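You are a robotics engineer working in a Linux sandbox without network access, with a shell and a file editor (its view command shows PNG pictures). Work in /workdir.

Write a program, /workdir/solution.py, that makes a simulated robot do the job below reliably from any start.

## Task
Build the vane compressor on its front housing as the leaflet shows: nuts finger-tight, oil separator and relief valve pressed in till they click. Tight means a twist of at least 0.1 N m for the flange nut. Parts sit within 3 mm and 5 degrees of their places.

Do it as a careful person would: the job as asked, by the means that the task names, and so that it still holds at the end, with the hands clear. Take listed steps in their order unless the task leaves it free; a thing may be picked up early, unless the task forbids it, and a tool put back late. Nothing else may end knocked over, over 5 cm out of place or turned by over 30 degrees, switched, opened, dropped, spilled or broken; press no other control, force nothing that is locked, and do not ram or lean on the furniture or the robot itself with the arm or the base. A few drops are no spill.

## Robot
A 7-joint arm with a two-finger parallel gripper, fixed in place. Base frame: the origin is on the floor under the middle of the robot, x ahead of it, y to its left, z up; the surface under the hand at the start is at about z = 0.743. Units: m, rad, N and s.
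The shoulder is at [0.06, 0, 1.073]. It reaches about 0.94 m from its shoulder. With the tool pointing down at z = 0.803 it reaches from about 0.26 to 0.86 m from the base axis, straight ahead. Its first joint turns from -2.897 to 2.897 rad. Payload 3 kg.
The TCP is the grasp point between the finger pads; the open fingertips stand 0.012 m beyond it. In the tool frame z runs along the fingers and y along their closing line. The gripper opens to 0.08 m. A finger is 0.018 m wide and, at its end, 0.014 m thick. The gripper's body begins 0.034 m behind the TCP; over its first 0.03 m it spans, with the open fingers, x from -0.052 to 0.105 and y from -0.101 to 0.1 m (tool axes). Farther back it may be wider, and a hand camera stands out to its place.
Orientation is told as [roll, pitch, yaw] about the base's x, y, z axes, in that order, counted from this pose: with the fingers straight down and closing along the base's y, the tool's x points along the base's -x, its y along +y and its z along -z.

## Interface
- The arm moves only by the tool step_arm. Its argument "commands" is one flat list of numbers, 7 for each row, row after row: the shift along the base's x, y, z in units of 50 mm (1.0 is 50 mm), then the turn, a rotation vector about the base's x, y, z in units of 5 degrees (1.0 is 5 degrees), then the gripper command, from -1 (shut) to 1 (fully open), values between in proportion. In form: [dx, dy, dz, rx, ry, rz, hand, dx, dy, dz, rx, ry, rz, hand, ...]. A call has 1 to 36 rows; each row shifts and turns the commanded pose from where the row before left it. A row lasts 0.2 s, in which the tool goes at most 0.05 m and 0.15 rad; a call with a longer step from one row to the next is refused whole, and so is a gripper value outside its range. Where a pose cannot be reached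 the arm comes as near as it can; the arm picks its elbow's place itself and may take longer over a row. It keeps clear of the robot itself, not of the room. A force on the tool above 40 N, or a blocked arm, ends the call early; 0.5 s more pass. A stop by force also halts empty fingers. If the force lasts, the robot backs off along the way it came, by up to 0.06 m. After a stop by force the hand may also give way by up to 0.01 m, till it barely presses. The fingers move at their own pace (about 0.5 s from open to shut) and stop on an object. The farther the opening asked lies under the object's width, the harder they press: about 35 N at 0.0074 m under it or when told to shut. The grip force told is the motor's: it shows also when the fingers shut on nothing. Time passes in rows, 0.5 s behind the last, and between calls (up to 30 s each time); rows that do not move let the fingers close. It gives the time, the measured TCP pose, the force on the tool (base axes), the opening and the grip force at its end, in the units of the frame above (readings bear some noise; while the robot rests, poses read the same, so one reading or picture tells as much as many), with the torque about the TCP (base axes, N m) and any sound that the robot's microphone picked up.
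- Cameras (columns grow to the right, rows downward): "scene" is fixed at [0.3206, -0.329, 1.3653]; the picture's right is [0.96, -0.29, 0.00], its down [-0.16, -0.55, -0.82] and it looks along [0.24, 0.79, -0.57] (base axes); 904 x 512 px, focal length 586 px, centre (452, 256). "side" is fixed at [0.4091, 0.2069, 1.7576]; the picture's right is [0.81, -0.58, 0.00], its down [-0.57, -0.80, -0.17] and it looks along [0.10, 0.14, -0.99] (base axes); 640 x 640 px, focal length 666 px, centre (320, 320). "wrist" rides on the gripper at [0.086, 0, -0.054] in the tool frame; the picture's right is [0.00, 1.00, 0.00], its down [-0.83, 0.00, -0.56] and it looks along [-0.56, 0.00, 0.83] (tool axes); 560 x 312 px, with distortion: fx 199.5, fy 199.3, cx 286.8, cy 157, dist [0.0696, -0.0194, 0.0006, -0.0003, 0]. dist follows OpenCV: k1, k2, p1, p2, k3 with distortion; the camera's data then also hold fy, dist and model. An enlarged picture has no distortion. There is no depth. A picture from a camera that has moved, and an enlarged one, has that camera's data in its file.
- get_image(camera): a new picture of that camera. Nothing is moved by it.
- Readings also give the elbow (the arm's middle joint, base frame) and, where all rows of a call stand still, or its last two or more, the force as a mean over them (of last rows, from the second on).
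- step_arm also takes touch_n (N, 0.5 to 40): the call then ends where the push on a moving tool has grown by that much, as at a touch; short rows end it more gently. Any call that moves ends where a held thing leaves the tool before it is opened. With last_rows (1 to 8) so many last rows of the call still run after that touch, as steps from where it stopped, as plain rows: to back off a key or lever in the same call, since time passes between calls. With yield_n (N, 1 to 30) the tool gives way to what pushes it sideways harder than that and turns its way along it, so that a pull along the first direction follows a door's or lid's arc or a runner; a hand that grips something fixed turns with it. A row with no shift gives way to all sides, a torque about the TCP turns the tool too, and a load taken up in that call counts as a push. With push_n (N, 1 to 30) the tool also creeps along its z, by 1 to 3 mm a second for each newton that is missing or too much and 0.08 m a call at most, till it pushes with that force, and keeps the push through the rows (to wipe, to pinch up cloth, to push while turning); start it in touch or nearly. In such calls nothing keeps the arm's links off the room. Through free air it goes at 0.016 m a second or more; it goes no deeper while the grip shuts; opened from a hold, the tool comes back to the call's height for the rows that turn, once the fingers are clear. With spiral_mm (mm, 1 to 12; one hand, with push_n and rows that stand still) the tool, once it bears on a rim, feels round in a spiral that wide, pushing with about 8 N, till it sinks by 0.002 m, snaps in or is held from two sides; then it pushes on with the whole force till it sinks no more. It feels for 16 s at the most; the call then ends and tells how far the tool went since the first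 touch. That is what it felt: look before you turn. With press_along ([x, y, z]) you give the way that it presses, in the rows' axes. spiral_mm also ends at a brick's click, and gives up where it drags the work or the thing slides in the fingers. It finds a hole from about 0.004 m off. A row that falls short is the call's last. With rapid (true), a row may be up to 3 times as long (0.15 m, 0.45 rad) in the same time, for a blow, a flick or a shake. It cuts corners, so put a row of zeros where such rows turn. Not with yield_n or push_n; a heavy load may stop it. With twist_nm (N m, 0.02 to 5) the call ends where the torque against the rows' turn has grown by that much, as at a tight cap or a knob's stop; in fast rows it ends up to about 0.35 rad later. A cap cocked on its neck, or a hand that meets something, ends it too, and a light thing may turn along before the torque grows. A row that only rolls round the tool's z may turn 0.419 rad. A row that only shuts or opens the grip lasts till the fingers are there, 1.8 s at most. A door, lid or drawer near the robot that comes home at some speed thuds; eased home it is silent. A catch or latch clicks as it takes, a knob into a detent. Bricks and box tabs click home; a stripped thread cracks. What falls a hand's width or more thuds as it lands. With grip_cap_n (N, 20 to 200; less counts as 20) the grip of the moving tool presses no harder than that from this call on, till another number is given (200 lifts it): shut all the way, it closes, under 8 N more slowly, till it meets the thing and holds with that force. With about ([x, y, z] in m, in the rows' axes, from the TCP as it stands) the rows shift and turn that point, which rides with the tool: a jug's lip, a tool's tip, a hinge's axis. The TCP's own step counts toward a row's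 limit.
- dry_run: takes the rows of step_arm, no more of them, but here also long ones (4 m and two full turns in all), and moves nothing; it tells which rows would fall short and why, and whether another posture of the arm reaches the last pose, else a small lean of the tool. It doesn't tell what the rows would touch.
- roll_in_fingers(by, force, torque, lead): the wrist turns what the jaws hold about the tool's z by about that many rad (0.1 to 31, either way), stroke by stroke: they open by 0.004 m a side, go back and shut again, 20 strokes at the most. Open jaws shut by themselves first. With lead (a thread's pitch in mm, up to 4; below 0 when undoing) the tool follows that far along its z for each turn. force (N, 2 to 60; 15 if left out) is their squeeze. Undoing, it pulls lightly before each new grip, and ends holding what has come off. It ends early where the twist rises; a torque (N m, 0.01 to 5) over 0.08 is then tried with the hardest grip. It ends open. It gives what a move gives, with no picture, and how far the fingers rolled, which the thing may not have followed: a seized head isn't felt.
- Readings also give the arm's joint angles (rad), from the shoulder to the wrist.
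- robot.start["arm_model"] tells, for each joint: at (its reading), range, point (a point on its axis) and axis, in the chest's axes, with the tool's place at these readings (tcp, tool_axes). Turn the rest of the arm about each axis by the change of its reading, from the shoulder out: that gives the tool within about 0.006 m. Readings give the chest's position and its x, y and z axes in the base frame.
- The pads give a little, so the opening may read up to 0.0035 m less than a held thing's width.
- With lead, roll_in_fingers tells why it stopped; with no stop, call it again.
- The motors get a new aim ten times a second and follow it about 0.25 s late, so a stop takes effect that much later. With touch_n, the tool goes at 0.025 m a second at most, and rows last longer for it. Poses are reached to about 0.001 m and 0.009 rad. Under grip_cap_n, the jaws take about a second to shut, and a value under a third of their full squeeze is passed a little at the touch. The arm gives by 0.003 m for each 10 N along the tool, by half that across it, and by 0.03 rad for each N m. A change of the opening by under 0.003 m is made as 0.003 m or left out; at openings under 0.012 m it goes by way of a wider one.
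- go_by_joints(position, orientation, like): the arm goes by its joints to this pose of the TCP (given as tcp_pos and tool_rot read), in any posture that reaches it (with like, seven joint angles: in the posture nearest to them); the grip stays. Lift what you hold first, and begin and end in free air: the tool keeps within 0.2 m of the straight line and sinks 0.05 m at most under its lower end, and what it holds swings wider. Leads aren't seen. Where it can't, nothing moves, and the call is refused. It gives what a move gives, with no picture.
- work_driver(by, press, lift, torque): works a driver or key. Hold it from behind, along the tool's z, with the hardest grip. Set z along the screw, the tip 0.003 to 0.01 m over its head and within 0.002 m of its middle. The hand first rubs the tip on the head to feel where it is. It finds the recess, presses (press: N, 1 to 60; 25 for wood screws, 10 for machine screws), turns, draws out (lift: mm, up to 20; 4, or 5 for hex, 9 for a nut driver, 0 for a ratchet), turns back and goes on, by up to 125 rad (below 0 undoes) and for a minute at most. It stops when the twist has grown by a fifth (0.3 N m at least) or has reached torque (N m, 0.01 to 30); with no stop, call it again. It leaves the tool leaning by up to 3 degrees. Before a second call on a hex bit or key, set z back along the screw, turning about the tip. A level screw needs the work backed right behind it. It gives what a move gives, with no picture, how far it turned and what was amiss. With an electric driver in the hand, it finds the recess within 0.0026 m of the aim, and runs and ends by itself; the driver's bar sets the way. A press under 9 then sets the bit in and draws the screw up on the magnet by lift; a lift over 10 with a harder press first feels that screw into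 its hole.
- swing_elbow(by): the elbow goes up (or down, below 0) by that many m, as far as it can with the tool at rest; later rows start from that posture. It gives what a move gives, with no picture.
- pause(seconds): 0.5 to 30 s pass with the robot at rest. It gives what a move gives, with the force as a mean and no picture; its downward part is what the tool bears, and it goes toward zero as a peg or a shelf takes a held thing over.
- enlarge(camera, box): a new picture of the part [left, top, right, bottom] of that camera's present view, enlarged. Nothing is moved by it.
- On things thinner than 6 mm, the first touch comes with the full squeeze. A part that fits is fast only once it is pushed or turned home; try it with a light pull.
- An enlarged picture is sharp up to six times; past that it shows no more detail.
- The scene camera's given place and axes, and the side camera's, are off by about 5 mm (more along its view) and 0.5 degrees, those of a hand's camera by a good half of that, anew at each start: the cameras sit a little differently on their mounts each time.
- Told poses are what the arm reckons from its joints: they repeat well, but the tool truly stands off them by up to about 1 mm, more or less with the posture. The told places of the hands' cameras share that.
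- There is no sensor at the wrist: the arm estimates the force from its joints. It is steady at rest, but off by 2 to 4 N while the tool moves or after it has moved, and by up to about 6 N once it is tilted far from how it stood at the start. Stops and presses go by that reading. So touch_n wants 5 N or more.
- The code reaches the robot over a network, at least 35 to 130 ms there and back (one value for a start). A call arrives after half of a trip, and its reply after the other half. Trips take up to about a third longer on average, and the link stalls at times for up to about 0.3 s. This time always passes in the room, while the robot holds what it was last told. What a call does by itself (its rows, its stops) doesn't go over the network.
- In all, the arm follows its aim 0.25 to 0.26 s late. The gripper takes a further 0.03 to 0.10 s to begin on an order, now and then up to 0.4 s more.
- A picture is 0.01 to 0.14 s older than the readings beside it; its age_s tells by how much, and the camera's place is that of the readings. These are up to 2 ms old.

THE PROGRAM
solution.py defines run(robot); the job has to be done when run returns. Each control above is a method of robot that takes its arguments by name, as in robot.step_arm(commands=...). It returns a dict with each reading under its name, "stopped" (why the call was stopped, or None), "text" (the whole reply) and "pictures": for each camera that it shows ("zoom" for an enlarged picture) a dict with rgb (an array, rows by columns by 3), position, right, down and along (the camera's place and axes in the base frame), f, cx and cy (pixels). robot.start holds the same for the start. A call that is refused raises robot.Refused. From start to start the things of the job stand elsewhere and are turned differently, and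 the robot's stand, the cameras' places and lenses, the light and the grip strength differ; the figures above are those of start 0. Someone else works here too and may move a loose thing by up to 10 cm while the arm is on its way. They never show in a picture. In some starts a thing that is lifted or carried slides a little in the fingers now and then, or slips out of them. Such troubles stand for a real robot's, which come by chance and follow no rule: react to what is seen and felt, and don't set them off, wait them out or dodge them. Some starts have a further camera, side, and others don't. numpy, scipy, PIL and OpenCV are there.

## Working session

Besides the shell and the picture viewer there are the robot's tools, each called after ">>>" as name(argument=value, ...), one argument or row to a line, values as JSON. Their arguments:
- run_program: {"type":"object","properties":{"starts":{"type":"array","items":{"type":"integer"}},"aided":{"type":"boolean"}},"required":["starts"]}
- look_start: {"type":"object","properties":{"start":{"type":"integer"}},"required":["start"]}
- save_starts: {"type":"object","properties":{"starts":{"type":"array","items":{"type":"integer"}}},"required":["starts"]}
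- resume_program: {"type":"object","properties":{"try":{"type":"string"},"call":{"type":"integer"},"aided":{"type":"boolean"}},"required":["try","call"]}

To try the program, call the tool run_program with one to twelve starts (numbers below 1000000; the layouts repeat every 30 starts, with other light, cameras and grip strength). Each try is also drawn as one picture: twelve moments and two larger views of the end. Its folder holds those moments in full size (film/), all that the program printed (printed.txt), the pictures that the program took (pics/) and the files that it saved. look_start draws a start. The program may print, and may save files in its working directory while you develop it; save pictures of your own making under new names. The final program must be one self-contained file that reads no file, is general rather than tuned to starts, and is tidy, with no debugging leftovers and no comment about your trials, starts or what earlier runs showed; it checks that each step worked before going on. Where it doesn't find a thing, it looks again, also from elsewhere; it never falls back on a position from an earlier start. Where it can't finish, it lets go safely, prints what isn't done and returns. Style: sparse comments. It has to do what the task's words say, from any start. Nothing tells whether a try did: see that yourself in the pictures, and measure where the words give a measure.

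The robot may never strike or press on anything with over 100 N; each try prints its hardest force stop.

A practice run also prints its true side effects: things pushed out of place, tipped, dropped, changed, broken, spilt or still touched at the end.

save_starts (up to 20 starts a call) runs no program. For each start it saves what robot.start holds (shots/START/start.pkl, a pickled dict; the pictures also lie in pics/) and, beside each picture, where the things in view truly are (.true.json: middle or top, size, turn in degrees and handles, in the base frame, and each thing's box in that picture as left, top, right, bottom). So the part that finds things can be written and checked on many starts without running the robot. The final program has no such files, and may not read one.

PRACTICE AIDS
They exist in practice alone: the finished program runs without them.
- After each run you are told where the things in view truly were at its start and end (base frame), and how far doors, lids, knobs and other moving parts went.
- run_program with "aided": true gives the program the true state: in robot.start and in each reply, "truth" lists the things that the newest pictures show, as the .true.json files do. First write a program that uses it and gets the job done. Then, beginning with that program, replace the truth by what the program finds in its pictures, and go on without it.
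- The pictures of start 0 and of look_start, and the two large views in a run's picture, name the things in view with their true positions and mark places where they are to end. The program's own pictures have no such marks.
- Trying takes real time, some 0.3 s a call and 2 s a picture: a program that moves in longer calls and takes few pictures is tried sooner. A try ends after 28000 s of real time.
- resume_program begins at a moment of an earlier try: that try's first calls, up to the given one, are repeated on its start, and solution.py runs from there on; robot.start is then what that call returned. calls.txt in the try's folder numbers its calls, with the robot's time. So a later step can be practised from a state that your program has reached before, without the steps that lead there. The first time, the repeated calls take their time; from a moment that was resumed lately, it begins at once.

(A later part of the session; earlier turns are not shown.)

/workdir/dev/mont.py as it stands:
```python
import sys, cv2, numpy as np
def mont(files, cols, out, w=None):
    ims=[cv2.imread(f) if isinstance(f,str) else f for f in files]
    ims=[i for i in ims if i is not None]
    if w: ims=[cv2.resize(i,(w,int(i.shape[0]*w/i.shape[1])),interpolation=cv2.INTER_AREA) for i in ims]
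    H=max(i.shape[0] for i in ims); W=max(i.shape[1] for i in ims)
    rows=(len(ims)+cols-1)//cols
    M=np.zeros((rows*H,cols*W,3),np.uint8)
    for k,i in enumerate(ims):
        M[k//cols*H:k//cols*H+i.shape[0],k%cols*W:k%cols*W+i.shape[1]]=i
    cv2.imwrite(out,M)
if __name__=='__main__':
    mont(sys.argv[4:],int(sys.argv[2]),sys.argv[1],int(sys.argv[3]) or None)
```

```bash
cd /workdir && cat src/g_plan.py
```

```text
# ---------------------------------------------------------------- grasps

PAD_HALF = 8.8
LEAST_OPENING = 12.5
MOST_LEAN = 48 * DEG
STEEP = (0, 10, 20, 30, 45)
ANY_PITCH = STEEP + (55, 65, 90, 135, 155, 180)
Grasp = namedtuple('Grasp', 'cost pose width')
Plan = namedtuple('Plan', 'cost part grasp tool opening seat release')


def pinches(width, span, floors, at=np.eye(4), breadth=0.0, overhangs=(), pitches=ANY_PITCH, cost=0.0):
    """Grasps that close along y on a strip that runs along z.

    floors: how near the pads come to the part's far end; overhangs: how far they reach past the strip's middle.
    """
    strip = lattice(np.linspace(-0.4, 0.4, 3) * breadth, [0], np.arange(*span, 0.5))
    for pitch in sorted({sign * p * DEG for p in pitches for sign in (1, -1)}):
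        extent = PAD_HALF * (abs(np.cos(pitch)) + abs(np.sin(pitch)))
        offsets = [0] + [sign * (extent - o) for o in overhangs for sign in (1, -1) if o < extent]
        for offset, floor in itertools.product(offsets, floors):
            height = floor + extent if abs(pitch) < 2 else span[1] - floor - extent
            pad = shift(offset, 0, height) @ turn(EY * pitch) @ DOWN
            contact = (abs(apply(inv(pad), strip)) < PAD_HALF).all(1).sum() / 6
            if contact > 2:
                weakness = (0.07 * max(12 - contact, 0) + 2 / contact + 0.04 * abs(offset)
                            + 0.03 * max(floor - max(span[1] - 21, floors[0]), 0))
                yield Grasp(cost + abs(pitch) + weakness, at @ pad @ shift(z=PAD_HALF - FINGERTIP), width)


@cache
def grasps(shape):
    walls = [(16.8, spin(a) @ shift(y=41.5) @ spin(b)) for a in (np.pi / 2, -np.pi / 2) for b in (0, np.pi)]
    walls += [(22.8, spin(a) @ shift(y=38.5) @ spin(b)) for a in (0, np.pi) for b in (0, np.pi)]
    families = {
        BEARING: [pinches(24, (1, 14.6), (1.5, 4.5), overhangs=(10,))],
        CYLINDER: [pinches(width, (0, 40), (21, 26), at, pitches=STEEP, cost=width / 60) for width, at in walls],
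        ROTOR: [pinches(16, (78, 102), (81, 85), spin(k * 14.4 * DEG), pitches=STEEP + (65, 90)) for k in range(5)],
        VANE: [pinches(4, (1, 38.5), (12, 18, 27), breadth=14, overhangs=(6.5, 5)),
               pinches(16, (1, 38.5), (12, 18), spin(np.pi / 2), 2.2, (1.5,), cost=0.5)],
        SLEEVE: [pinches(13, (1, 38.4), (12, 18, 24), overhangs=(5.3,))],
        PLATE: [pinches(36, (14, 25.5), (15.5,), spin(k * 15 * DEG), pitches=STEEP) for k in range(24)],
        NUT: [pinches(13, (2.5, 18), (1.5, 7), breadth=7, overhangs=(5.8,)),
              pinches(14.9, (2.5, 18), (1.5, 7), spin(30 * DEG), overhangs=(5.8,), cost=1)],
        VALVE: [pinches(14, (18, 36.5), (12, 23, 28), spin(k * 15 * DEG), overhangs=(5.8,)) for k in range(4)],
        SEPARATOR: [pinches(22, (8, 41.5), (14, 23, 28), overhangs=(9.5,))]}[shape]
    if shape in FALLEN:
        _, half, length = shape.high
        across_ends = shift(0, -half, length / 2) @ turn(-EX * np.pi / 2)
        families.append(pinches(length, (0, 2 * half), (half / 4,), across_ends, 10, (4,), STEEP, cost=1))
    return sorted(itertools.chain(*families), key=lambda g: g.cost)


def rolled_level(shape, pose):
    """The pose of a round part that lies on its side, rolled so that its y is level."""
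    return pose @ spin(np.arctan2(pose[2, 1], pose[2, 0])) if shape.fold == 0 and tilt(pose) > 0.2 else pose


class Seat:
    """Where a part goes, in its host's frame.

    mouth: the height over the seat at which the part begins to enter; depths: how far it is led in before
    it is let go, the deepest first; guide: the thing by which the camera finds the seat.
    """

    def __init__(self, shape, host, local, mouth, depths, guide=None):
        self.shape, self.host, self.local = shape, host, local
        self.mouth, self.depths, self.guide = mouth, depths, guide or host

    @property
    def pose(self):
        return self.host.pose @ self.local

    def depth(self, pose):
        return self.mouth + (apply(self.pose, self.shape.middle) - apply(pose, self.shape.middle))[2]

    def placements(self, grasp):
        """(cost, pose) pairs in which the part can be let go."""
        poses = [self.pose @ twin for twin in self.shape.twins()]
        if self.shape is NUT:
            square = tilt(grasp @ DOWN) < 4 * DEG and norm(grasp[:2, 3]) < 2.2 and np.cos(6 * heading(grasp[:3, 0])) > 0
            poses = [pose for pose in poses if square and posture(pose @ grasp)[2] > 0]
        return [(0.01 * (self.depths[0] - depth), shift(z=self.mouth - depth) @ pose)
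                for depth in self.depths for pose in poses]


class Spot:
    """A free place on the table, where a part is set down to be taken anew."""
    depths, guide = (-2,), None

    def __init__(self, shape, point):
        self.shape, self.point = shape, point

    def depth(self, pose):
        return self.point[2] - self.shape.lowest(pose)

    def placements(self, grasp):
        rocks = {BEARING: (0, 12, 24), NUT: (0, 10, 20), VANE: (), VALVE: (), SEPARATOR: ()}.get(self.shape, (0,))
        stances = [(angle * DEG, spin(k * 15 * DEG) @ turn(grasp[:3, 1] * sign * angle * DEG))
                   for angle in rocks for sign in (1, -1) for k in range(24)]
        if self.shape in FALLEN:
            hinge = EX if abs(grasp[2, 1]) > 0.9 else grasp[:3, 1]
            for angle, sign, way in lattice((90, 115) if self.shape is NUT else (90,), (1, -1), (90, 135, 180)):
                lying = turn(hinge * sign * angle * DEG)
                stances.append((2 + angle * DEG, spin(heading(self.point) + way * DEG - heading(lying[:3, 2])) @ lying))
        poses = [(cost, shift(*self.point - apply(s, self.shape.middle) * [1, 1, 0] - EZ * self.shape.lowest(s)) @ s)
                 for cost, s in stances]
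        return [(cost + drop, shift(z=drop) @ pose) for cost, pose in poses for drop in (0, 4, 12)]


class Planner:
    def __init__(self, arm, bench):
        self.arm, self.bench = arm, bench

    def crowding(self, tool, gap, part, path=(np.eye(4),)):
        """The cost of what stands close to the hand along a path; infinite if the hand has no room."""
        costs = []
        for step in path:
            rooms = []
            for rise, least in ((0, 0.2), (3, 1.2), (9, 1.2), (25, 1.2)):
                rooms.append(self.bench.hand_room(shift(z=rise) @ step @ tool, gap, [part]))
                if rooms[-1] < least or strain(step @ tool) > 1:
                    return np.inf
            clutter = self.bench.clutter_room(step @ tool, gap)
            costs.append(0.6 * ramp(rooms[1], 3.5, 1.2) + 0.4 * ramp(rooms[2], 9, 2)
                         + 1.5 * ramp(clutter, 25, 5) + 4 * (clutter < 3))
        return max(costs)

    def easiest(self, options, gaps, part, budget=np.inf, path=(np.eye(4),)):
        """Of (cost, tool) options and (cost, gap) openings the best that the arm can take, as (cost, tool, gap)."""
        ranked, now = [], sum(posture(self.arm.aim)[1:])
        for cost, tool in options:
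            if -tool[2, 2] > np.cos(MOST_LEAN) and abs(tool[2, 1]) < 0.55 and strain(tool) < 0.98:
                lean, azimuth, twist = posture(tool)
                effort = max(strain(tool), strain(shift(z=50) @ tool))
                ranked.append((cost + 0.5 * norm(lean) + 1.2 * effort ** 2 + abs(tool[2, 1])
                               + 0.04 * abs(azimuth + twist - now) + 0.01 * (twist - MID_TWIST) ** 2, tool))
        best = budget, None, None
        for cost, tool in sorted(ranked, key=lambda r: r[0]):
            if cost > best[0] - 0.05 or self.bench.room(HAND, tool, [part]) < 1:
                continue
            for extra, gap in gaps:
                if cost + extra < best[0]:
                    total = cost + extra + self.crowding(tool, gap, part, path)
                    if total < best[0] and not self.arm.fails_at(tool):
                        best = total, tool, gap
        return best

    def release_pose(self, part, grasp, width, seat, budget=np.inf):
        options = [(cost, pose @ grasp) for cost, pose in seat.placements(grasp)]
        gaps = [(0, max(width + 7, LEAST_OPENING)), (0.15, max(width + 4, LEAST_OPENING))]
        return self.easiest(options, gaps, part, budget)

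    def choose(self, part, seat):
        shape, pose, best = part.shape, rolled_level(part.shape, part.pose), None
        for grasp in grasps(shape):
            if best and grasp.cost > (best.cost + best.grasp.cost) / 2:
                break
            if not any(-(p @ grasp.pose)[2, 2] > np.cos(MOST_LEAN) for _, p in seat.placements(grasp.pose)):
                continue
            gaps = [(0, grasp.width + 14), (0.15, grasp.width + 8), (0.6, grasp.width + 4.5)]
            options = [(0, pose @ twin @ grasp.pose) for twin in shape.twins()]
            budget = (best.cost if best else np.inf) - grasp.cost
            taking, tool, gap = self.easiest(options, gaps, part, budget)
            bodies = [(HAND, grasp.pose)] + fingers(grasp.pose, grasp.width + 2.5)
            if tool is None or any(spacing(*body, shape, np.eye(4)) < 0 for body in bodies):
                continue
            giving, release, _ = self.release_pose(part, grasp.pose, grasp.width, seat, budget - taking)
            if release is not None:
                best = Plan(grasp.cost + taking + giving, part, grasp, tool, gap, seat, release)
        return best

    def plan(self, part, seat):
        """How to take a part so that it can be brought to the seat; None if there is no way."""
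        for _ in range(15):
            plan = self.choose(part, seat)
            if not plan or self.arm.reaches(plan.tool) and self.arm.reaches(plan.release):
                return plan
        return None

    def can_take(self, part, way):
        """Whether the part can slide this way, and the hand has room to take it there."""
        shape, steps = part.shape, np.linspace(0, 1, int(norm(way) / 10) + 2)
        rooms = [self.bench.room(shape, shift(*way * share + 3 * EZ) @ part.pose, [part]) for share in steps]
        if min(rooms) < min(rooms[0], 2) - 0.2:
            return False
        poses = [shift(*way) @ rolled_level(shape, part.pose) @ twin for twin in shape.twins()]
        return any(self.easiest([(0, pose @ grasp.pose) for pose in poses], [(0, grasp.width + 14)], part)[1] is not None
                   for grasp in grasps(shape))

    def drag(self, part, way):
        """How to draw a part along with a fingertip on its top, as tool pose and opening; None if there is no room."""
        path = [shift(*way * share) for share in np.linspace(0, 1, int(norm(way) / 12) + 2)]
        top = np.append(part.centre[:2], apply(part.pose, part.shape.feelers)[:, 2].max())
        facing = spin(heading(top - SHOULDER))
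        leans = apply(facing, lattice((0, 0.15, -0.15), -np.r_[0, 0.1, 0.16:0.55:0.03], [0]))
        plans = []
        for gap in (0, 80):
            options = []
            for yaw, lean, side in itertools.product(np.arange(36) * 10 * DEG, leans, (1, -1)):
                tool = tool_pose(np.zeros(3), yaw, lean)
                tips = apply(tool, lattice([-PAD_HALF, PAD_HALF], side * (gap / 2 + np.array([0, 14])), [FINGERTIP]))
                contact = np.average(tips, axis=0, weights=np.exp((tips[:, 2].min() - tips[:, 2]) / 3))
                if side * tool[2, 1] < 0.03:
                    options.append((0, shift(*top - [*contact[:2], tips[:, 2].min()]) @ tool))
            plans.append(self.easiest(options, [(0, gap)], part, path=path))
        return next(((tool, gap) for _, tool, gap in sorted(plans, key=lambda p: p[0])
                     if tool is not None and self.arm.reaches(tool)), None)
```

```bash
cd /workdir && cat src/h_job.py
```

```text
# ---------------------------------------------------------------- job

# Each step: part, host, place in the host's frame, mouth, depths and guide (see Seat).
STEPS = (
    [(BEARING, HOUSING, shift(z=-15.5), 15.5, (2.5, 1.7), HOUSING),
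     (CYLINDER, HOUSING, shift(), STUD_TOP, (STUD_TOP, 45), HOUSING),
     (ROTOR, HOUSING, shift(z=-38), 40, (40, 30), CYLINDER)]
    + [(VANE, ROTOR, spin(k * SLOT_PITCH) @ shift(17.3, 8, 38), 39.5, (24, 15, 7), ROTOR) for k in range(2, 7)]
    + [(SLEEVE, CYLINDER, shift(*p), 40, (22, 15, 9), CYLINDER) for p in SLEEVE_HOLES]
    + [(PLATE, HOUSING, shift(z=40), 26, (26, 18), CYLINDER),
       (BEARING, PLATE, shift(z=10), 15.5, (2.5, 1.7), PLATE)]
    + [(NUT, HOUSING, shift(*STUDS[k][:2], 54), STUD_TOP - 54, (1.5, -1.5), PLATE) for k in (0, 2, 1, 3)]
    + [(VALVE, PLATE, shift(*VALVE_PORT, 6), 8, (8, 2.2), PLATE),
       (SEPARATOR, PLATE, shift(*SEPARATOR_PORT, 6), 8, (8, 4), PLATE)])
SNAP_FITS = (VALVE, SEPARATOR)
ATTEMPTS = 14
HOVER = 12
FLUSH = 1.8
PRESS_FORCE = 31
FREE_THREAD = 36.3
SHAFT_GRIP = FINGERTIP + 88
NUT_GRIP = FINGERTIP + 13.3
STROKE, STROKE_END = 240 * DEG, -1.75


class Builder:
    def __init__(self, robot):
        self.bench = Bench()
        self.arm = Arm(robot, self.bench)
        self.survey = Survey(self.arm, self.bench)
        self.planner = Planner(self.arm, self.bench)
        self.done = 0
        self.width = 0.0
        self.last_seen = {}

    def build(self):
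        self.survey.take_stock()
        checkpoint(self)  #DBG
        fitted = {HOUSING: self.survey.housing}
        fitted.update({t.shape: t for t in self.bench.things if not t.loose})  #DBG
        seated = {step[0]: [] for step in STEPS}
        for shape, host, local, mouth, depths, guide in STEPS[self.done:]:
            note('=====', shape.name, self.done, self.arm.reading['t'])  #DBG
            seat = Seat(shape, fitted[host], local, mouth, depths, fitted[guide])
            fitted[shape] = self.install(seat)
            seated[shape].append((seat, fitted[shape]))
            if shape is VANE:
                self.index_rotor(fitted[ROTOR], [vane for _, vane in seated[VANE]])
            if shape is NUT and len(seated[NUT]) == len(STUDS):
                # Each nut slackens the earlier ones a little, so all get a second turn.
                for seat, nut in seated[NUT]:
                    nut.slack = True
                    self.install(seat, nut)
            self.done += 1
            after_step(self)  #DBG

    def install(self, seat, part=None):
        arm, target = self.arm, seat
        for _ in range(ATTEMPTS):
            try:
                if not part:
                    target = target if arm.held else self.fetch(seat)
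                    part = self.deliver(target, seat)
                if part and self.finish(part, seat):
                    part.loose = False
                    return part
                part = None
            except Slipped as trouble:
                print(trouble)
                lost, part = arm.held or part, None
                where = apply(arm.load_pose, lost.shape.middle) if arm.held else lost.centre
                if arm.held and norm((where - seat.pose[:3, 3])[:2]) < 6:
                    part, lost.pose = lost, seat.pose
                else:
                    self.miss(lost, where)
                arm.held = None
            except Setback as trouble:
                print(trouble)
        raise Unfinished(f'the {seat.shape.name} could not be fitted')

    def miss(self, part, where):
        self.bench.things.remove(part)
        self.last_seen[part.shape] = where

    def handiest(self, spots, part):
        """Spots for a part, those with room round them and within easy reach first."""
        obstacles = np.vstack([self.bench.clutter] + [apply(pose, shape.feelers) for shape, pose in self.bench.others(part)])
        crowded = np.maximum(110 - cKDTree(obstacles[:, :2]).query(spots[:, :2])[0], 0)
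        remote = abs(norm(spots[:, :2], axis=1) - 520)
        return spots[np.argsort(0.1 * crowded ** 2 + 2 * remote + 0.3 * norm(spots - part.centre, axis=1))]

    def rests(self, part):
        """Places where a part can be set down to be taken anew."""
        tray = self.survey.tray
        for place in RACKED[VANE] if part.shape is VANE else ():
            if all(norm((t.centre - apply(tray.pose, place))[:2]) > 10 for t in self.bench.things if t is not part):
                yield Seat(VANE, tray, shift(*place), TRAY_TOP - place[2], (11, 7))
        spots = lattice(np.arange(-250, 301, 25), np.arange(-270, -89, 20), [-FACE_HEIGHT])
        yield Spot(part.shape, self.handiest(apply(self.survey.housing.pose, spots), part)[0])

    def ways_out(self, part):
        """Shifts that bring a part to where it can be taken, the shortest first."""
        for length in (25, 45, 70, 100, 135):
            goals = self.handiest(part.centre + [polar(length, k * 15 * DEG) for k in range(24)], part)
            yield from (way for way in goals - part.centre if self.planner.can_take(part, way))

    def drag_out(self, part):
        """Draws a part out of a tight corner with a fingertip."""
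        arm = self.arm
        for way in itertools.islice(self.ways_out(part), 6):
            for stroke in (way, way / 2, way / 4):
                plan = self.planner.drag(part, stroke) if norm(stroke) > 10 else None
                if plan:
                    tool, gap = plan
                    note('drag', stroke @ self.survey.housing.pose[:3, :3], gap, desc(inv(self.survey.housing.pose) @ tool @ DOWN), round(strain(tool), 2))  #DBG
                    arm.travel(shift(z=25) @ tool, gap)
                    self.miss(part, part.centre + stroke)
                    arm.move(shift(z=-6) @ tool, 2.5, touch_n=7)
                    arm.move(shift(z=arm.pose[2, 3] - tool[2, 3] - 2.5) @ tool)
                    note('  on top', (arm.pose - tool)[:3, 3], arm.force)  #DBG
                    arm.nudge(stroke, 4, touch_n=18)
                    note('  dragged', (arm.pose - tool)[:3, 3], arm.force, arm.reading['stopped'])  #DBG
                    arm.nudge(30 * EZ, 8)
                    return

    def choose_plan(self, seat):
        """The easiest way to fill a seat: straight from where a part lies, else by way of a rest."""
        parts = sorted(self.bench.loose(seat.shape), key=lambda p: p.setbacks)
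        parts = [p for p in parts if norm((p.centre - seat.pose[:3, 3])[:2]) < 12] or parts
        if seat.shape is BEARING:
            # One behind the housing goes first, before the compressor grows in front of it.
            parts = [min(parts, key=lambda p: (p.setbacks // 4, norm(p.centre - self.survey.on_table(0, 110))))]
        ways = itertools.chain(((0, part, seat) for part in parts),
                               ((3, part, rest) for part in parts for rest in self.rests(part)))
        cheapest, best = np.inf, None
        for detour, part, place in ways:
            extra = detour + part.setbacks
            plan = self.planner.plan(part, place) if extra + 1.7 < cheapest else None
            if plan and plan.cost + extra < cheapest:
                cheapest, best = plan.cost + extra, plan
        if not best:
            parts[0].setbacks += 4
            self.drag_out(parts[0])
            raise Setback(f'the fingers cannot get at the {seat.shape.name}')
        return best

    def fetch(self, seat):
        """Takes up a part for the seat; returns the place to which this grasp can bring it."""
        arm, shape = self.arm, seat.shape
        if shape in self.last_seen and self.survey.search_near(shape, self.last_seen[shape]):
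            del self.last_seen[shape]
        if not self.bench.loose(shape) and not self.survey.search_everywhere(shape):
            raise Unfinished(f'no {shape.name} is in sight')
        plan = self.choose_plan(seat)
        part = plan.part
        part.setbacks += 1
        note('plan', round(plan.cost, 2), type(plan.seat).__name__, plan.seat is seat, 'part', desc(inv(self.survey.housing.pose) @ part.pose), 'grasp', desc(plan.grasp.pose @ DOWN), plan.opening, 'lean', round(tilt(plan.tool @ DOWN) / DEG), 'strain', round(strain(plan.tool), 2))  #DBG
        local = inv(part.pose) @ plan.tool
        top = apply(part.pose, shape.feelers)[:, 2].max()
        arm.travel(shift(z=top + 12 - FINGER.lowest(plan.tool)) @ plan.tool, plan.opening)
        self.recheck(part)
        tool = part.pose @ local
        if norm(between(plan.tool, tool)) > 0.25 or self.planner.crowding(tool, plan.opening, part) == np.inf:
            raise Setback(f'the {shape.name} has moved')
        if arm.follow(glide(arm.aim, placed(tool, [*tool[:2, 3], arm.aim[2, 3]]), 10)) or arm.move(tool, 5, touch_n=9):
            if arm.pose[2, 3] > tool[2, 3] + 2:
                raise Setback(f'the fingers met something above the {shape.name}')
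        else:
            arm.settle(tool, tolerance=0.8, tries=2)
        arm.grip(0)
        note('  gripped', round(arm.gap, 1), arm.reading['grasp_force'], arm.force)  #DBG
        if abs(arm.gap + 1 - plan.grasp.width) > 2:
            if part.setbacks > 1 and arm.gap < 2:
                self.miss(part, part.centre)
            arm.grip(plan.opening)
            raise Setback(f'the grip on the {shape.name} failed')
        error = inv(tool) @ arm.pose
        arm.grasp = plan.grasp.pose @ shift(error[0, 3], 0, error[2, 3]) @ turn(EY * error[0, 2])
        arm.held, arm.held_gap, arm.clicks, self.width = part, arm.gap, 0, plan.grasp.width
        arm.nudge(20 * EZ, 8)
        return plan.seat

    def recheck(self, part):
        """Measures a part afresh just before it is taken."""
        shape, screens = part.shape, self.bench.others(part)
        view = self.arm.look(part.centre, shape.radius + 8)
        pose = refine(shape, part.pose, [view], screens=screens)
        stances = headings(shape, placed(part.pose, EZ * part.pose[2, 3]), shape.fold if tilt(part.pose) < 0.05 else 1)
        fits = [(match(shape, pose, [view], screens), pose)] + detect(shape, view, stances, part.centre, 10, screens=screens)
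        score, pose = max(fits, key=lambda f: f[0] - 0.03 * norm(apply(f[1], shape.middle) - part.centre))
        pose = nearest_twin(shape, pose, part.pose)
        note('  recheck', round(score, 2), (pose - part.pose)[:3, 3], round(between(part.pose, pose)[2] / DEG, 1)); show(view, [(shape, pose)], screens, f'recheck {score:.2f}')  #DBG
        if score < 0.4:
            self.miss(part, part.centre)
            raise Setback(f'the {shape.name} is no longer where it was')
        part.pose = pose

    def deliver(self, target, seat):
        """Brings the held part to the target, or else to a rest; returns it if it is now on its seat."""
        arm, part = self.arm, self.arm.held
        for place in itertools.chain([target], self.rests(part)):
            for attempt in range(3):
                goal, opening = self.line_up(place)
                if goal is None:
                    break
                if self.lead_in(place, goal, attempt):
                    if place is seat:
                        self.fasten(part, seat)
                    self.let_go(opening)
                    if isinstance(place, Spot):
                        self.miss(part, place.point)
                    elif place is not seat:
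                        part.pose = place.pose
                    return part if place is seat else None
        raise Setback(f'the {part.shape.name} cannot be set down')

    def line_up(self, place):
        """Holds the part over a place and measures both; returns where to let it go and the opening for that."""
        arm, part = self.arm, self.arm.held
        drift, measured = np.zeros(3), False
        for _ in range(4):
            _, tool, opening = self.planner.release_pose(part, arm.grasp, self.width, place)
            if tool is None:
                break
            goal = tool @ inv(arm.grasp)
            over = shift(z=place.depth(goal) + HOVER) @ tool
            if measured and norm(over[:3, 3] - arm.aim[:3, 3]) < 6 and norm(between(over, arm.aim)) < 0.07:
                return shift(*drift) @ goal, opening
            arm.travel(over)
            view = arm.look(apply(arm.load_pose, part.shape.middle) - 15 * EZ, max(part.shape.radius + 15, 45))
            if part.shape is not VANE:
                self.measure_grasp(view)
            measured = True
            if place.guide:
                drift = self.drift(place.guide, view, arm.load_pose, part)
            show(view, [(part.shape, arm.load_pose)] + ([(place.guide.shape, shift(*drift) @ place.guide.pose)] if place.guide else []), self.bench.others(part, place.guide), 'hover')  #DBG
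        return None, None

    def measure_grasp(self, view):
        """Finds how the part sits in the fingers: as it was taken or slid down, else also shifted and turned."""
        arm, shape, pose = self.arm, self.arm.held.shape, self.arm.load_pose
        screens = self.bench.others(arm.held)
        frame = spin(heading(arm.pose[:3, 1]) - np.pi / 2)
        large = shape.size > 60
        sliding = np.array([1e-3, 1, 5, 1e-5, 1e-5, 0.2 if large else 1e-5])
        free = sliding + [3, 0, 0, 0.1 * large, 0.2, 0]

        def fit(starts, slack, spread):
            fits = [refine(shape, p, [view], slack, frame, screens, spread) for p in starts]
            return best_of((match(shape, p, [view], screens), p) for p in fits)

        score, seen = fit([shift(z=-z) @ pose for z in (0, 3.5, 7, 10.5)], sliding, 1.5)
        for slack in (sliding, free): s, p = fit([seen], slack, 1); note('  in hand', round(s, 2), (apply(p, shape.middle) - apply(pose, shape.middle)) @ frame[:3, :3], between(pose, p) @ frame[:3, :3] / DEG)  #DBG
        swings = [0] if score > 0.45 else np.arange(-45, 46, 7.5) * DEG
        other, turned = fit([about(apply(arm.pose, 5 * EZ), frame[:3, 1] * a) @ seen for a in swings], free, 1.5)
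        if large or other > score + 0.1 and (score < 0.45 or norm(between(seen, turned)) > 4 * DEG):
            score, seen = other, turned
        d = (apply(seen, shape.middle) - apply(pose, shape.middle)) @ frame[:3, :3]  #DBG
        if score < 0.5 or norm(d) > 1.2 or norm(between(pose, seen)) > 1.5 * DEG: note('  grasp now', f'{score:.2f}({d[0]:.1f},{d[1]:.1f},{d[2]:.1f}){norm(between(pose, seen)) / DEG:.1f}deg')  #DBG
        if score > 0.3:
            arm.grasp = inv(seen) @ arm.pose

    def drift(self, guide, view, pose, part):
        """How far the guide seems shifted in this view, with the part at this pose in front of it."""
        screens = self.bench.others(guide, part) + [(part.shape, pose)]
        seen = refine(guide.shape, guide.pose, [view], screens=screens, spread=1.5)
        if guide.shape is ROTOR and match(ROTOR, seen, [view], screens) < 0.6:
            fits = [refine(ROTOR, guide.pose @ spin(a * DEG), [view], screens=screens) for a in range(-32, 33, 8)]
            seen = best_of((match(ROTOR, p, [view], screens), p) for p in fits)[1]
        drift = seen[:3, 3] - guide.pose[:3, 3]
        note('  drift', guide.shape.name, np.array(evidence(guide.shape, seen, [view], screens)), drift, round(between(guide.pose, seen)[2] / DEG, 1), 'yaw', round(heading(-self.arm.pose[:3, 0]) / DEG))  #DBG
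        if norm(drift) > 3.5 or match(guide.shape, seen, [view], screens) < 0.3:
            return np.zeros(3)
        if guide.shape is ROTOR:
            guide.pose = placed(seen, guide.pose[:3, 3])
        return drift

    def lead_in(self, place, goal, attempt):
        """Lowers the part by feel; True once it is far enough in to be let go."""
        arm, shape = self.arm, self.arm.held.shape
        depth, tool = place.depth(goal), goal @ arm.grasp
        foot = apply(inv(tool), apply(goal, shape.middle) - EZ * shape.middle[2])
        arm.settle(shift(z=depth + 3) @ tool, foot)
        heights = np.r_[np.arange(depth + 2, depth - 6, -1.2), np.arange(depth - 6, 0, -3)]
        arm.follow([shift(z=h) @ tool for h in (*heights[heights > 0], 0, -0.7)], touch_n=8)
        note('  led in', round(place.depth(arm.load_pose), 1), 'of', round(depth, 1), bool(arm.reading['stopped']), arm.force, (apply(arm.pose, foot) - apply(tool, foot))[:2])  #DBG
        enough = min(place.depths[-1], depth) - 1
        if place.depth(arm.load_pose) < enough and place.guide:
            arm.press(9)
            note('  eased in', round(place.depth(arm.load_pose), 1))  #DBG
        if place.depth(arm.load_pose) < enough and attempt and place.guide:
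            arm.feel_in()
            note('  felt in', round(place.depth(arm.load_pose), 1), (apply(arm.pose, foot) - apply(tool, foot)) @ tool[:3, :3])  #DBG
        return place.depth(arm.load_pose) > enough

    def fasten(self, part, seat):
        arm = self.arm
        if part.shape in SNAP_FITS:
            arm.press(22)
        elif part.shape is NUT:
            self.run_down(part, seat, FREE_THREAD)

    def let_go(self, opening):
        arm = self.arm
        if arm.held:
            arm.held.pose, arm.held = arm.load_pose, None
        for _ in range(3):
            with suppress(Blocked):
                arm.grip(opening)
                arm.nudge(30 * EZ, 10)
                return

    def index_rotor(self, rotor, vanes):
        """Turns the rotor on by one slot.

        The oval's narrow side pushes the newest vane right in, and the next slot comes clear of the studs.
        """
        arm, axis = self.arm, rotor.pose[:3, 3]
        goal = heading(self.survey.housing.pose[:3, 0]) - len(vanes) * SLOT_PITCH
        for _ in range(4):
            angle = wrap(heading(rotor.pose[:3, 0]) - goal)
            if abs(angle) < 3 * DEG:
                return
            _, azimuth, twist = posture(arm.aim)
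            tool = tool_pose(axis + SHAFT_GRIP * EZ, azimuth + np.clip(twist, 0, 2.5))
            with suppress(Setback):
                arm.travel(shift(z=24) @ tool, 28)
                arm.move(tool, 5, touch_n=9)
                arm.grip(0)
                if abs(arm.gap - 15.5) < 1.5:
                    with suppress(Blocked):
                        arm.roll(angle, 0)
                    note('  indexed', round(angle / DEG), arm.gap, arm.force, arm.reading['moment'], arm.reading['stopped'])  #DBG
                    for thing in (rotor, *vanes):
                        thing.pose = about(axis, between(tool, arm.pose) * EZ) @ thing.pose
            self.let_go(28)
        raise Unfinished('the rotor does not turn')

    def run_down(self, nut, seat, free_turn):
        """Turns the gripped nut, at last in short steps, till it resists so that its corners pry the jaws apart.

        That takes the full squeeze times the width of a flat, over 0.2 N m.
        """
        arm = self.arm
        flats = min(arm.gap, 12.5)
        for _ in range(60):
            room = posture(arm.aim)[2] - STROKE_END
            if room < 0.25:
                arm.roll(-STROKE, 20)
                room += STROKE
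                if abs(arm.aim[2, 3] - seat.pose[2, 3] - NUT_GRIP) > 0.3:
                    arm.move(placed(arm.aim, [*arm.aim[:2, 3], seat.pose[2, 3] + NUT_GRIP]), 3)
            angle = np.clip(free_turn, 0.25, room)
            free_turn -= angle
            arm.roll(angle, 0)
            if free_turn < 0 or abs(arm.gap - flats) > 0.7: note('  turned', round(free_turn, 1), round(arm.gap, 1), arm.force, arm.reading['moment'][2], round(arm.pose[2, 3] - seat.pose[2, 3] - FINGERTIP, 1))  #DBG
            if abs(arm.gap - flats) > 0.7:
                nut.slack = arm.gap < flats
                return

    def tighten(self, nut, seat, height):
        arm = self.arm
        point = [*nut.pose[:2, 3], seat.pose[2, 3] + NUT_GRIP]
        tools = [tool_pose(point, heading(nut.pose[:3, 0]) + k * 60 * DEG) for k in range(6)]
        tool = min(tools, key=lambda t: abs(posture(t)[2] - 0.3))
        arm.travel(shift(z=height + 12) @ tool, 20)
        arm.move(tool, 5, touch_n=8)
        arm.grip(0)
        self.run_down(nut, seat, (height - 1) * FREE_THREAD / seat.mouth)
        arm.grip(20)
        arm.nudge(30 * EZ, 10)

    def finish(self, part, seat):
        """Sees the part home on its seat; False if it will not go."""
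        # A black vane in its black slot is easier to feel than to see.
        height = FLUSH if part.shape is VANE else self.gauge(part, seat)
        for _ in range(3):
            if height < FLUSH and not part.slack:
                break
            if part.shape is NUT:
                self.tighten(part, seat, height)
                height = self.gauge(part, seat)
            else:
                height = self.press_home(part, seat)
                part.slack = part.shape in SNAP_FITS and not self.arm.clicks and height > 0.7
                self.gauge(part, seat, height)
        return height < FLUSH and not part.slack

    def gauge(self, part, seat, felt=None):
        """Looks for the part on its seat; returns how far it stands proud."""
        shape, screens = part.shape, self.bench.others(part)
        top = apply(seat.pose, EZ * shape.high[2])
        for view in itertools.islice(self.survey.watch(top, max(shape.radius, 45), [part]), 3):
            drift = self.drift(seat.guide, view, seat.pose, part)
            home = shift(*drift) @ seat.pose
            starts = [home @ spin(a) for a in np.arange(0, 1.2, 0.2)] if shape.fold > 2 else [home]
            fits = [refine(shape, p, [view], screens=screens, spread=1) for p in starts]
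            score, pose = best_of((match(shape, p, [view], screens) * (norm((p - home)[:2, 3]) < 2.6), p) for p in fits)
            note('  gauge', np.array(evidence(shape, pose, [view], screens)), desc(inv(home) @ pose))  #DBG
            rising = np.array([1e-3, 1e-3, 5, 1e-5, 1e-5, 1])
            fits = [refine(shape, shift(z=h) @ placed(pose, home[:3, 3]), [view], rising, screens=screens)
                    for h in (np.arange(2.5, seat.mouth + 2, 3) if felt is None else [felt]) if score < 0.6 and h > FLUSH]
            fits = [refine(shape, p, [view], screens=screens, spread=0.5) for p in fits if p[2, 3] > home[2, 3] + FLUSH]
            note('     raised', [(round(float(p[2, 3] - home[2, 3]), 1), round(float(match(shape, p, [view], screens)), 2)) for p in fits])  #DBG
            score, pose = best_of([(score, pose)] + [(match(shape, p, [view], screens) - 0.05, p) for p in fits])
            show(view, [(shape, pose)], screens, f'gauge {score:.2f} {pose[2, 3] - home[2, 3]:.1f}')  #DBG
            note('  gauged', round(score, 2), round(pose[2, 3] - home[2, 3], 1) + 0)  #DBG
            if score > 0.35:
                part.pose = nearest_twin(shape, shift(*-drift) @ pose, seat.pose)
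                return pose[2, 3] - home[2, 3]
        raise Slipped(f'the {shape.name} is not on its seat')

    def press_home(self, part, seat):
        """Presses on the part with the fingertips; returns how far it still stands proud."""
        arm, shape = self.arm, part.shape
        gap = 16 if shape in (BEARING, PLATE) else 0
        spots = {CYLINDER: [(42, 0), (-42, 0)], VANE: [(3, 0), (3, 3)]}.get(shape, [(0, 0)])
        tools = [(0, tool_pose(apply(seat.pose, [*spot, shape.high[2] + FINGERTIP + 1]), yaw))
                 for spot in spots for yaw in heading(seat.pose[:3, 0]) + np.arange(24) * 15 * DEG]
        tool = self.planner.easiest(tools, [(0, gap)], part)[1]
        if tool is None:
            raise Setback(f'the fingers cannot get at the top of the {shape.name}')
        arm.travel(shift(z=seat.mouth - seat.depth(part.pose) + 6) @ tool, gap)
        arm.move(tool, 5, touch_n=7)
        height = arm.pose[2, 3] - tool[2, 3] + 1
        if shape is BEARING or shape in SNAP_FITS:
            height = arm.press(PRESS_FORCE)[2, 3] - tool[2, 3] + 1
        elif height > FLUSH:
            height = arm.press(12)[2, 3] - tool[2, 3] + 1
        note('  pressed to', round(height, 1))  #DBG
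        arm.nudge(25 * EZ, 10)
        return height

    def withdraw(self):
        """Sets down what the hand still holds and takes the hand clear."""
        arm = self.arm
        if arm.held:
            spot = list(self.rests(arm.held))[-1].point
            with suppress(Setback):
                arm.travel(placed(arm.aim, spot + 150 * EZ))
                arm.nudge(-150 * EZ, 4, touch_n=7)
            arm.held = None
            arm.grip(self.width + 10)
        arm.move(placed(arm.aim, [*arm.aim[:2, 3], max(arm.aim[2, 3], self.bench.table + 240)]), 20)
        arm.travel(tool_pose(polar(420, heading(arm.aim[:3, 3])) + EZ * (self.bench.table + 340), heading(arm.aim[:3, 3])), 80)


def run(robot):
    builder = Builder(robot)
    try:
        builder.build()
    except (Setback, Unfinished, robot.Refused) as trouble:
        print(f'Stopped: {trouble}')
    with suppress(Setback, robot.Refused):
        builder.withdraw()
    left = [step[0].name for step in STEPS[builder.done:]]
    print('Not fitted: ' + ', '.join(left) if left else 'The compressor is built.')
```

```bash
cd /workdir && cat dev/t13.py dev/lib.py dev/ed.py; cat dev/build.sh; ls runs | tail -20; cat dev/brief.py
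```

```text
from lib import *
import glob, pickle
for run in ('016', '017'):
  for f in sorted(glob.glob(f'/workdir/runs/{run}*/v*recheck.pkl')):
    v, items, screens = load_view(f)
    shape, pose = items[0]
    if shape is not VANE: continue
    out = []
    for dx in (-6, -4.8, -3, -1.5, 0, 1.5, 3, 4.8, 6):
        p = refine(shape, pose @ shift(dx), [v], screens=screens)
        out.append(f'{(inv(pose) @ p)[0, 3]:.1f}:{match(shape, p, [v], screens):.2f}')
    print(f[-28:], *out)
import os
os.environ['OMP_NUM_THREADS']=os.environ['OPENBLAS_NUM_THREADS']='1'
import glob, json, sys, time, pickle
sys.path.insert(0,'/workdir/dev')
for _f in sorted(glob.glob('/workdir/src/*.py')): exec(compile(open(_f).read(),_f,'exec'))
from mont import mont
np.set_printoptions(suppress=True,linewidth=200,precision=2)
def load(fn,cam=None):
    d=json.load(open(fn[:-4]+'.json')); d['rgb']=cv2.imread(fn)[...,::-1].copy(); v=View(d,cam or Camera(d)); v.fn=fn; return v
def draw(v,items,k=1,screens=(),text=''):
    im=cv2.resize(np.clip(v.rgb[...,::-1],0,255).astype(np.uint8),None,fx=k,fy=k,interpolation=cv2.INTER_CUBIC)
    for i,(shape,pose) in enumerate(items):
        e,s=v.features(shape,pose,screens)
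        for u in v.trace(e,pose)[1]: cv2.circle(im,tuple(int(x) for x in np.clip(((u+.5)*k-.5)*16,-1e6,1e6)),9,[(0,255,0),(255,0,255),(255,255,0),(0,0,255)][i%4],-1,cv2.LINE_AA,4)
    if text: cv2.putText(im,text,(4,16),0,.5,(0,0,0),3); cv2.putText(im,text,(4,16),0,.5,(0,255,255),1)
    return im
def desc(p): return f"({p[0,3]:.1f},{p[1,3]:.1f},{p[2,3]:.1f}) yaw {heading(p[:,0])/DEG:.1f} tilt {np.arccos(np.clip(p[2,2],-1,1))/DEG:.1f}"
M0=shift(1.1,-1.41,3.76)@turn(-np.array([.12,.08,.49])*.01)
def truth(n):
    out={}
    for f in glob.glob(f'/workdir/shots/{n}/pics/*.true.json'):
        for t in json.load(open(f))['things']: out[(t['name'],tuple(t['centre']))]=t
    return list(out.values())
CAM=np.array([[0,-0.8266,-0.5628,84.77],[1,0,0,-.3],[0,-0.5628,0.8266,-55.2],[0,0,0,1]])
def wload(fn,mount,gap=80):
    v=load(fn,mount); v.tool=v.told@inv(CAM); v.screens=fingers(v.tool,gap); return v
def survey_views(n):
    d=sorted(glob.glob(f'/workdir/runs/01[34]_start{n}'))[-1]; mount=load(sorted(glob.glob(d+'/pics/*zoom.png'))[12]).camera
    vs=[wload(f,mount) for f in sorted(glob.glob(d+'/pics/*zoom.png'))]
    k=8 if '013' in d else 7
    return load(d+'/pics/000_scene.png'),mount,vs[:k],[v for v in vs[k:] if v.f>260],[v for v in vs[k:] if v.f<=260]
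def tune(make,p,steps,cases,slack,rounds=2,mounts=False,screens=lambda c:(),spread=1):
    base=make(**p)
    def mk(q):
        s=make(**q); s.__dict__['skin']=base.skin; return s
    def sc(s):
        tot=np.zeros(2)
        for c in cases:
            for v in c[1]:
                e,_=v.features(s,c[0],screens(c))
                if len(e)<3: continue
                _,px,nr=v.trace(e,c[0]); tot+=v.probe(px,nr,max(.8,.15/v.pixel_size(c[0][:3,3])))[1].sum(),len(e)
        return tot[0]/tot[1]
    for r in range(rounds):
        s=mk(p)
        for c in cases: c[0]=refine(s,c[0],c[1],slack,spread=spread,camera=c[1][0].camera if mounts else None,screens=screens(c))
        for k,st in steps.items():
            xs=p[k]+st*np.arange(-4,5)/(1+r); ys=np.array([sc(mk({**p,k:x})) for x in xs]); p[k]=float(xs[np.convolve(np.pad(ys,1,'edge'),[.5,1,.5],'valid').argmax()])
            if r==0: print('  ',k,round(p[k],2),(ys-ys.min())*100)
        print({k:round(v,2) for k,v in p.items()},round(sc(mk(p)),3),flush=True)
    return p
def note(*a): print(*a,flush=True)

def load_view(path):
    import pickle, cv2
    d = pickle.load(open(path, 'rb'))
    shapes = {s.name: s for s in globals().values() if isinstance(s, Shape)}
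    cam = Camera.__new__(Camera); cam.mount, cam.gain = d['mount'], d['gain']
    t = d['told']
    pic = dict(rgb=cv2.imdecode(d['raw'], 1), position=t[:3, 3] / 1000, right=t[:3, 0], down=t[:3, 1], along=t[:3, 2], f=d['f'], cx=d['centre'][0] + .5, cy=d['centre'][1] + .5)
    un = lambda l: [(shapes[n], p) for n, p in l]
    return View(pic, cam, un(d['own'])), un(d['items']), un(d['screens'])
def sub(f,a,b):
    import glob
    f=glob.glob(f'/workdir/src/{f}_*.py')[0] if len(f)==1 else f
    s=open(f).read(); assert s.count(a)==1,(f,a,s.count(a)); open(f,'w').write(s.replace(a,b))
def between(f,a,z,b):
    import glob
    f=glob.glob(f'/workdir/src/{f}_*.py')[0]
    s=open(f).read(); assert s.count(a)==1,(f,a,s.count(a)); i=s.index(a); j=s.index(z,i) if z else len(s); open(f,'w').write(s[:i]+b+s[j:])
#!/bin/bash
# build.sh [final | extra overlay files]
cd /workdir
if [ "$1" = final ]; then cat src/*.py | grep -v '#DBG$' > solution.py; else cat src/*.py dev/debug.py "$@" > solution.py; fi
python3 -m py_compile solution.py && wc -l solution.py
014_start10
014_start11
014_start12
014_start2
014_start5
014_start8
014_start9
015_start1
016_start1
017_start1
018_start1
019_start1
020_start2
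021_start2
022_start3
022_start4
022_start5
023_start12
023_start4
023_start5
import sys, glob, re
for d in sorted(glob.glob(f'/workdir/runs/{sys.argv[1]}*')):
    print('##', d.split('/')[-1]); out = []; cur = []; seen = set()
    for l in open(d + '/printed.txt'):
        l = l.rstrip()
        if not l: continue
        m = re.match(r'\[(\d+)s #(\d+)\] +(.*)', l)
        if not m:
            if l.strip().startswith('< v'):
                if 'recheck' in l or 'search' in l: cur.append(l.split()[1][:4])
            elif not re.match(r'(elbow|joint|chest|stops so|the tool went|finger_gap|grasp_force)', l): cur.append('!' + l.strip()[:110].upper())
            continue
        t, n, s = m.groups(); w = s.split()
        if s.startswith('====='): out.append(' '.join(cur)); cur = [f'{w[-2]} {w[-3]} @{t}s#{n}:']
        elif s.startswith('plan'): cur.append(f'plan{w[1]}' + ('' if w[3] == 'True' else '*' + w[2]) + (f'/lean{w[-3]}' if w[-3] != '0' else ''))
        elif s.startswith('recheck'):
            v = [float(x) for x in re.search(r'\[(.*)\]', s).group(1).split()]; cur.append(f'chk{w[1]}' + (f'/{max(map(abs, v)):.1f}mm' if max(map(abs, v)) > 1 else ''))
        elif s.startswith('led in'): cur.append(f'in{w[2]}/{w[4]}')
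        elif s.startswith(('eased', 'felt')): cur.append(w[0] + w[2])
        elif s.startswith('pressed'): cur.append('pr' + w[2])
        elif s.startswith('gauged'): cur.append(f'g{w[1]}/{w[2]}')
        elif s.startswith('grasp now'): cur.append('hand' + ''.join(w[2:]))
        elif s.startswith('turned'):
            if cur[-1].startswith('turn') and not float(cur[-1].split('/')[1]) > 12.9: cur.pop()
            cur.append(f'turn{w[1]}/{w[2]}')
        elif s.startswith(('heard', 'drag ', 'on top', 'dragged', 'off course', 'END', 'NUTS', 'ODD', 'stop')): cur.append('{' + re.sub(' +', ' ', s)[:120] + (f' {t}s' if s == 'END' else '') + '}')
        elif s.startswith('indexed'): cur.append('idx' + w[1] + ('' if w[-1] == 'None' else '!STOP'))
        elif s.startswith('dry'): cur.append('dry')
        elif s.startswith('confirm'): cur.append('cf' + str(max(float(x) for x in re.search(r'\[(.*)\]', s).group(1).split())) + re.search(r'\(.*\)', s).group(0) + 't' + w[-1])
    out.append(' '.join(cur)); print('\n'.join(o[:int(sys.argv[2]) if len(sys.argv) > 2 else 700] for o in out))
```

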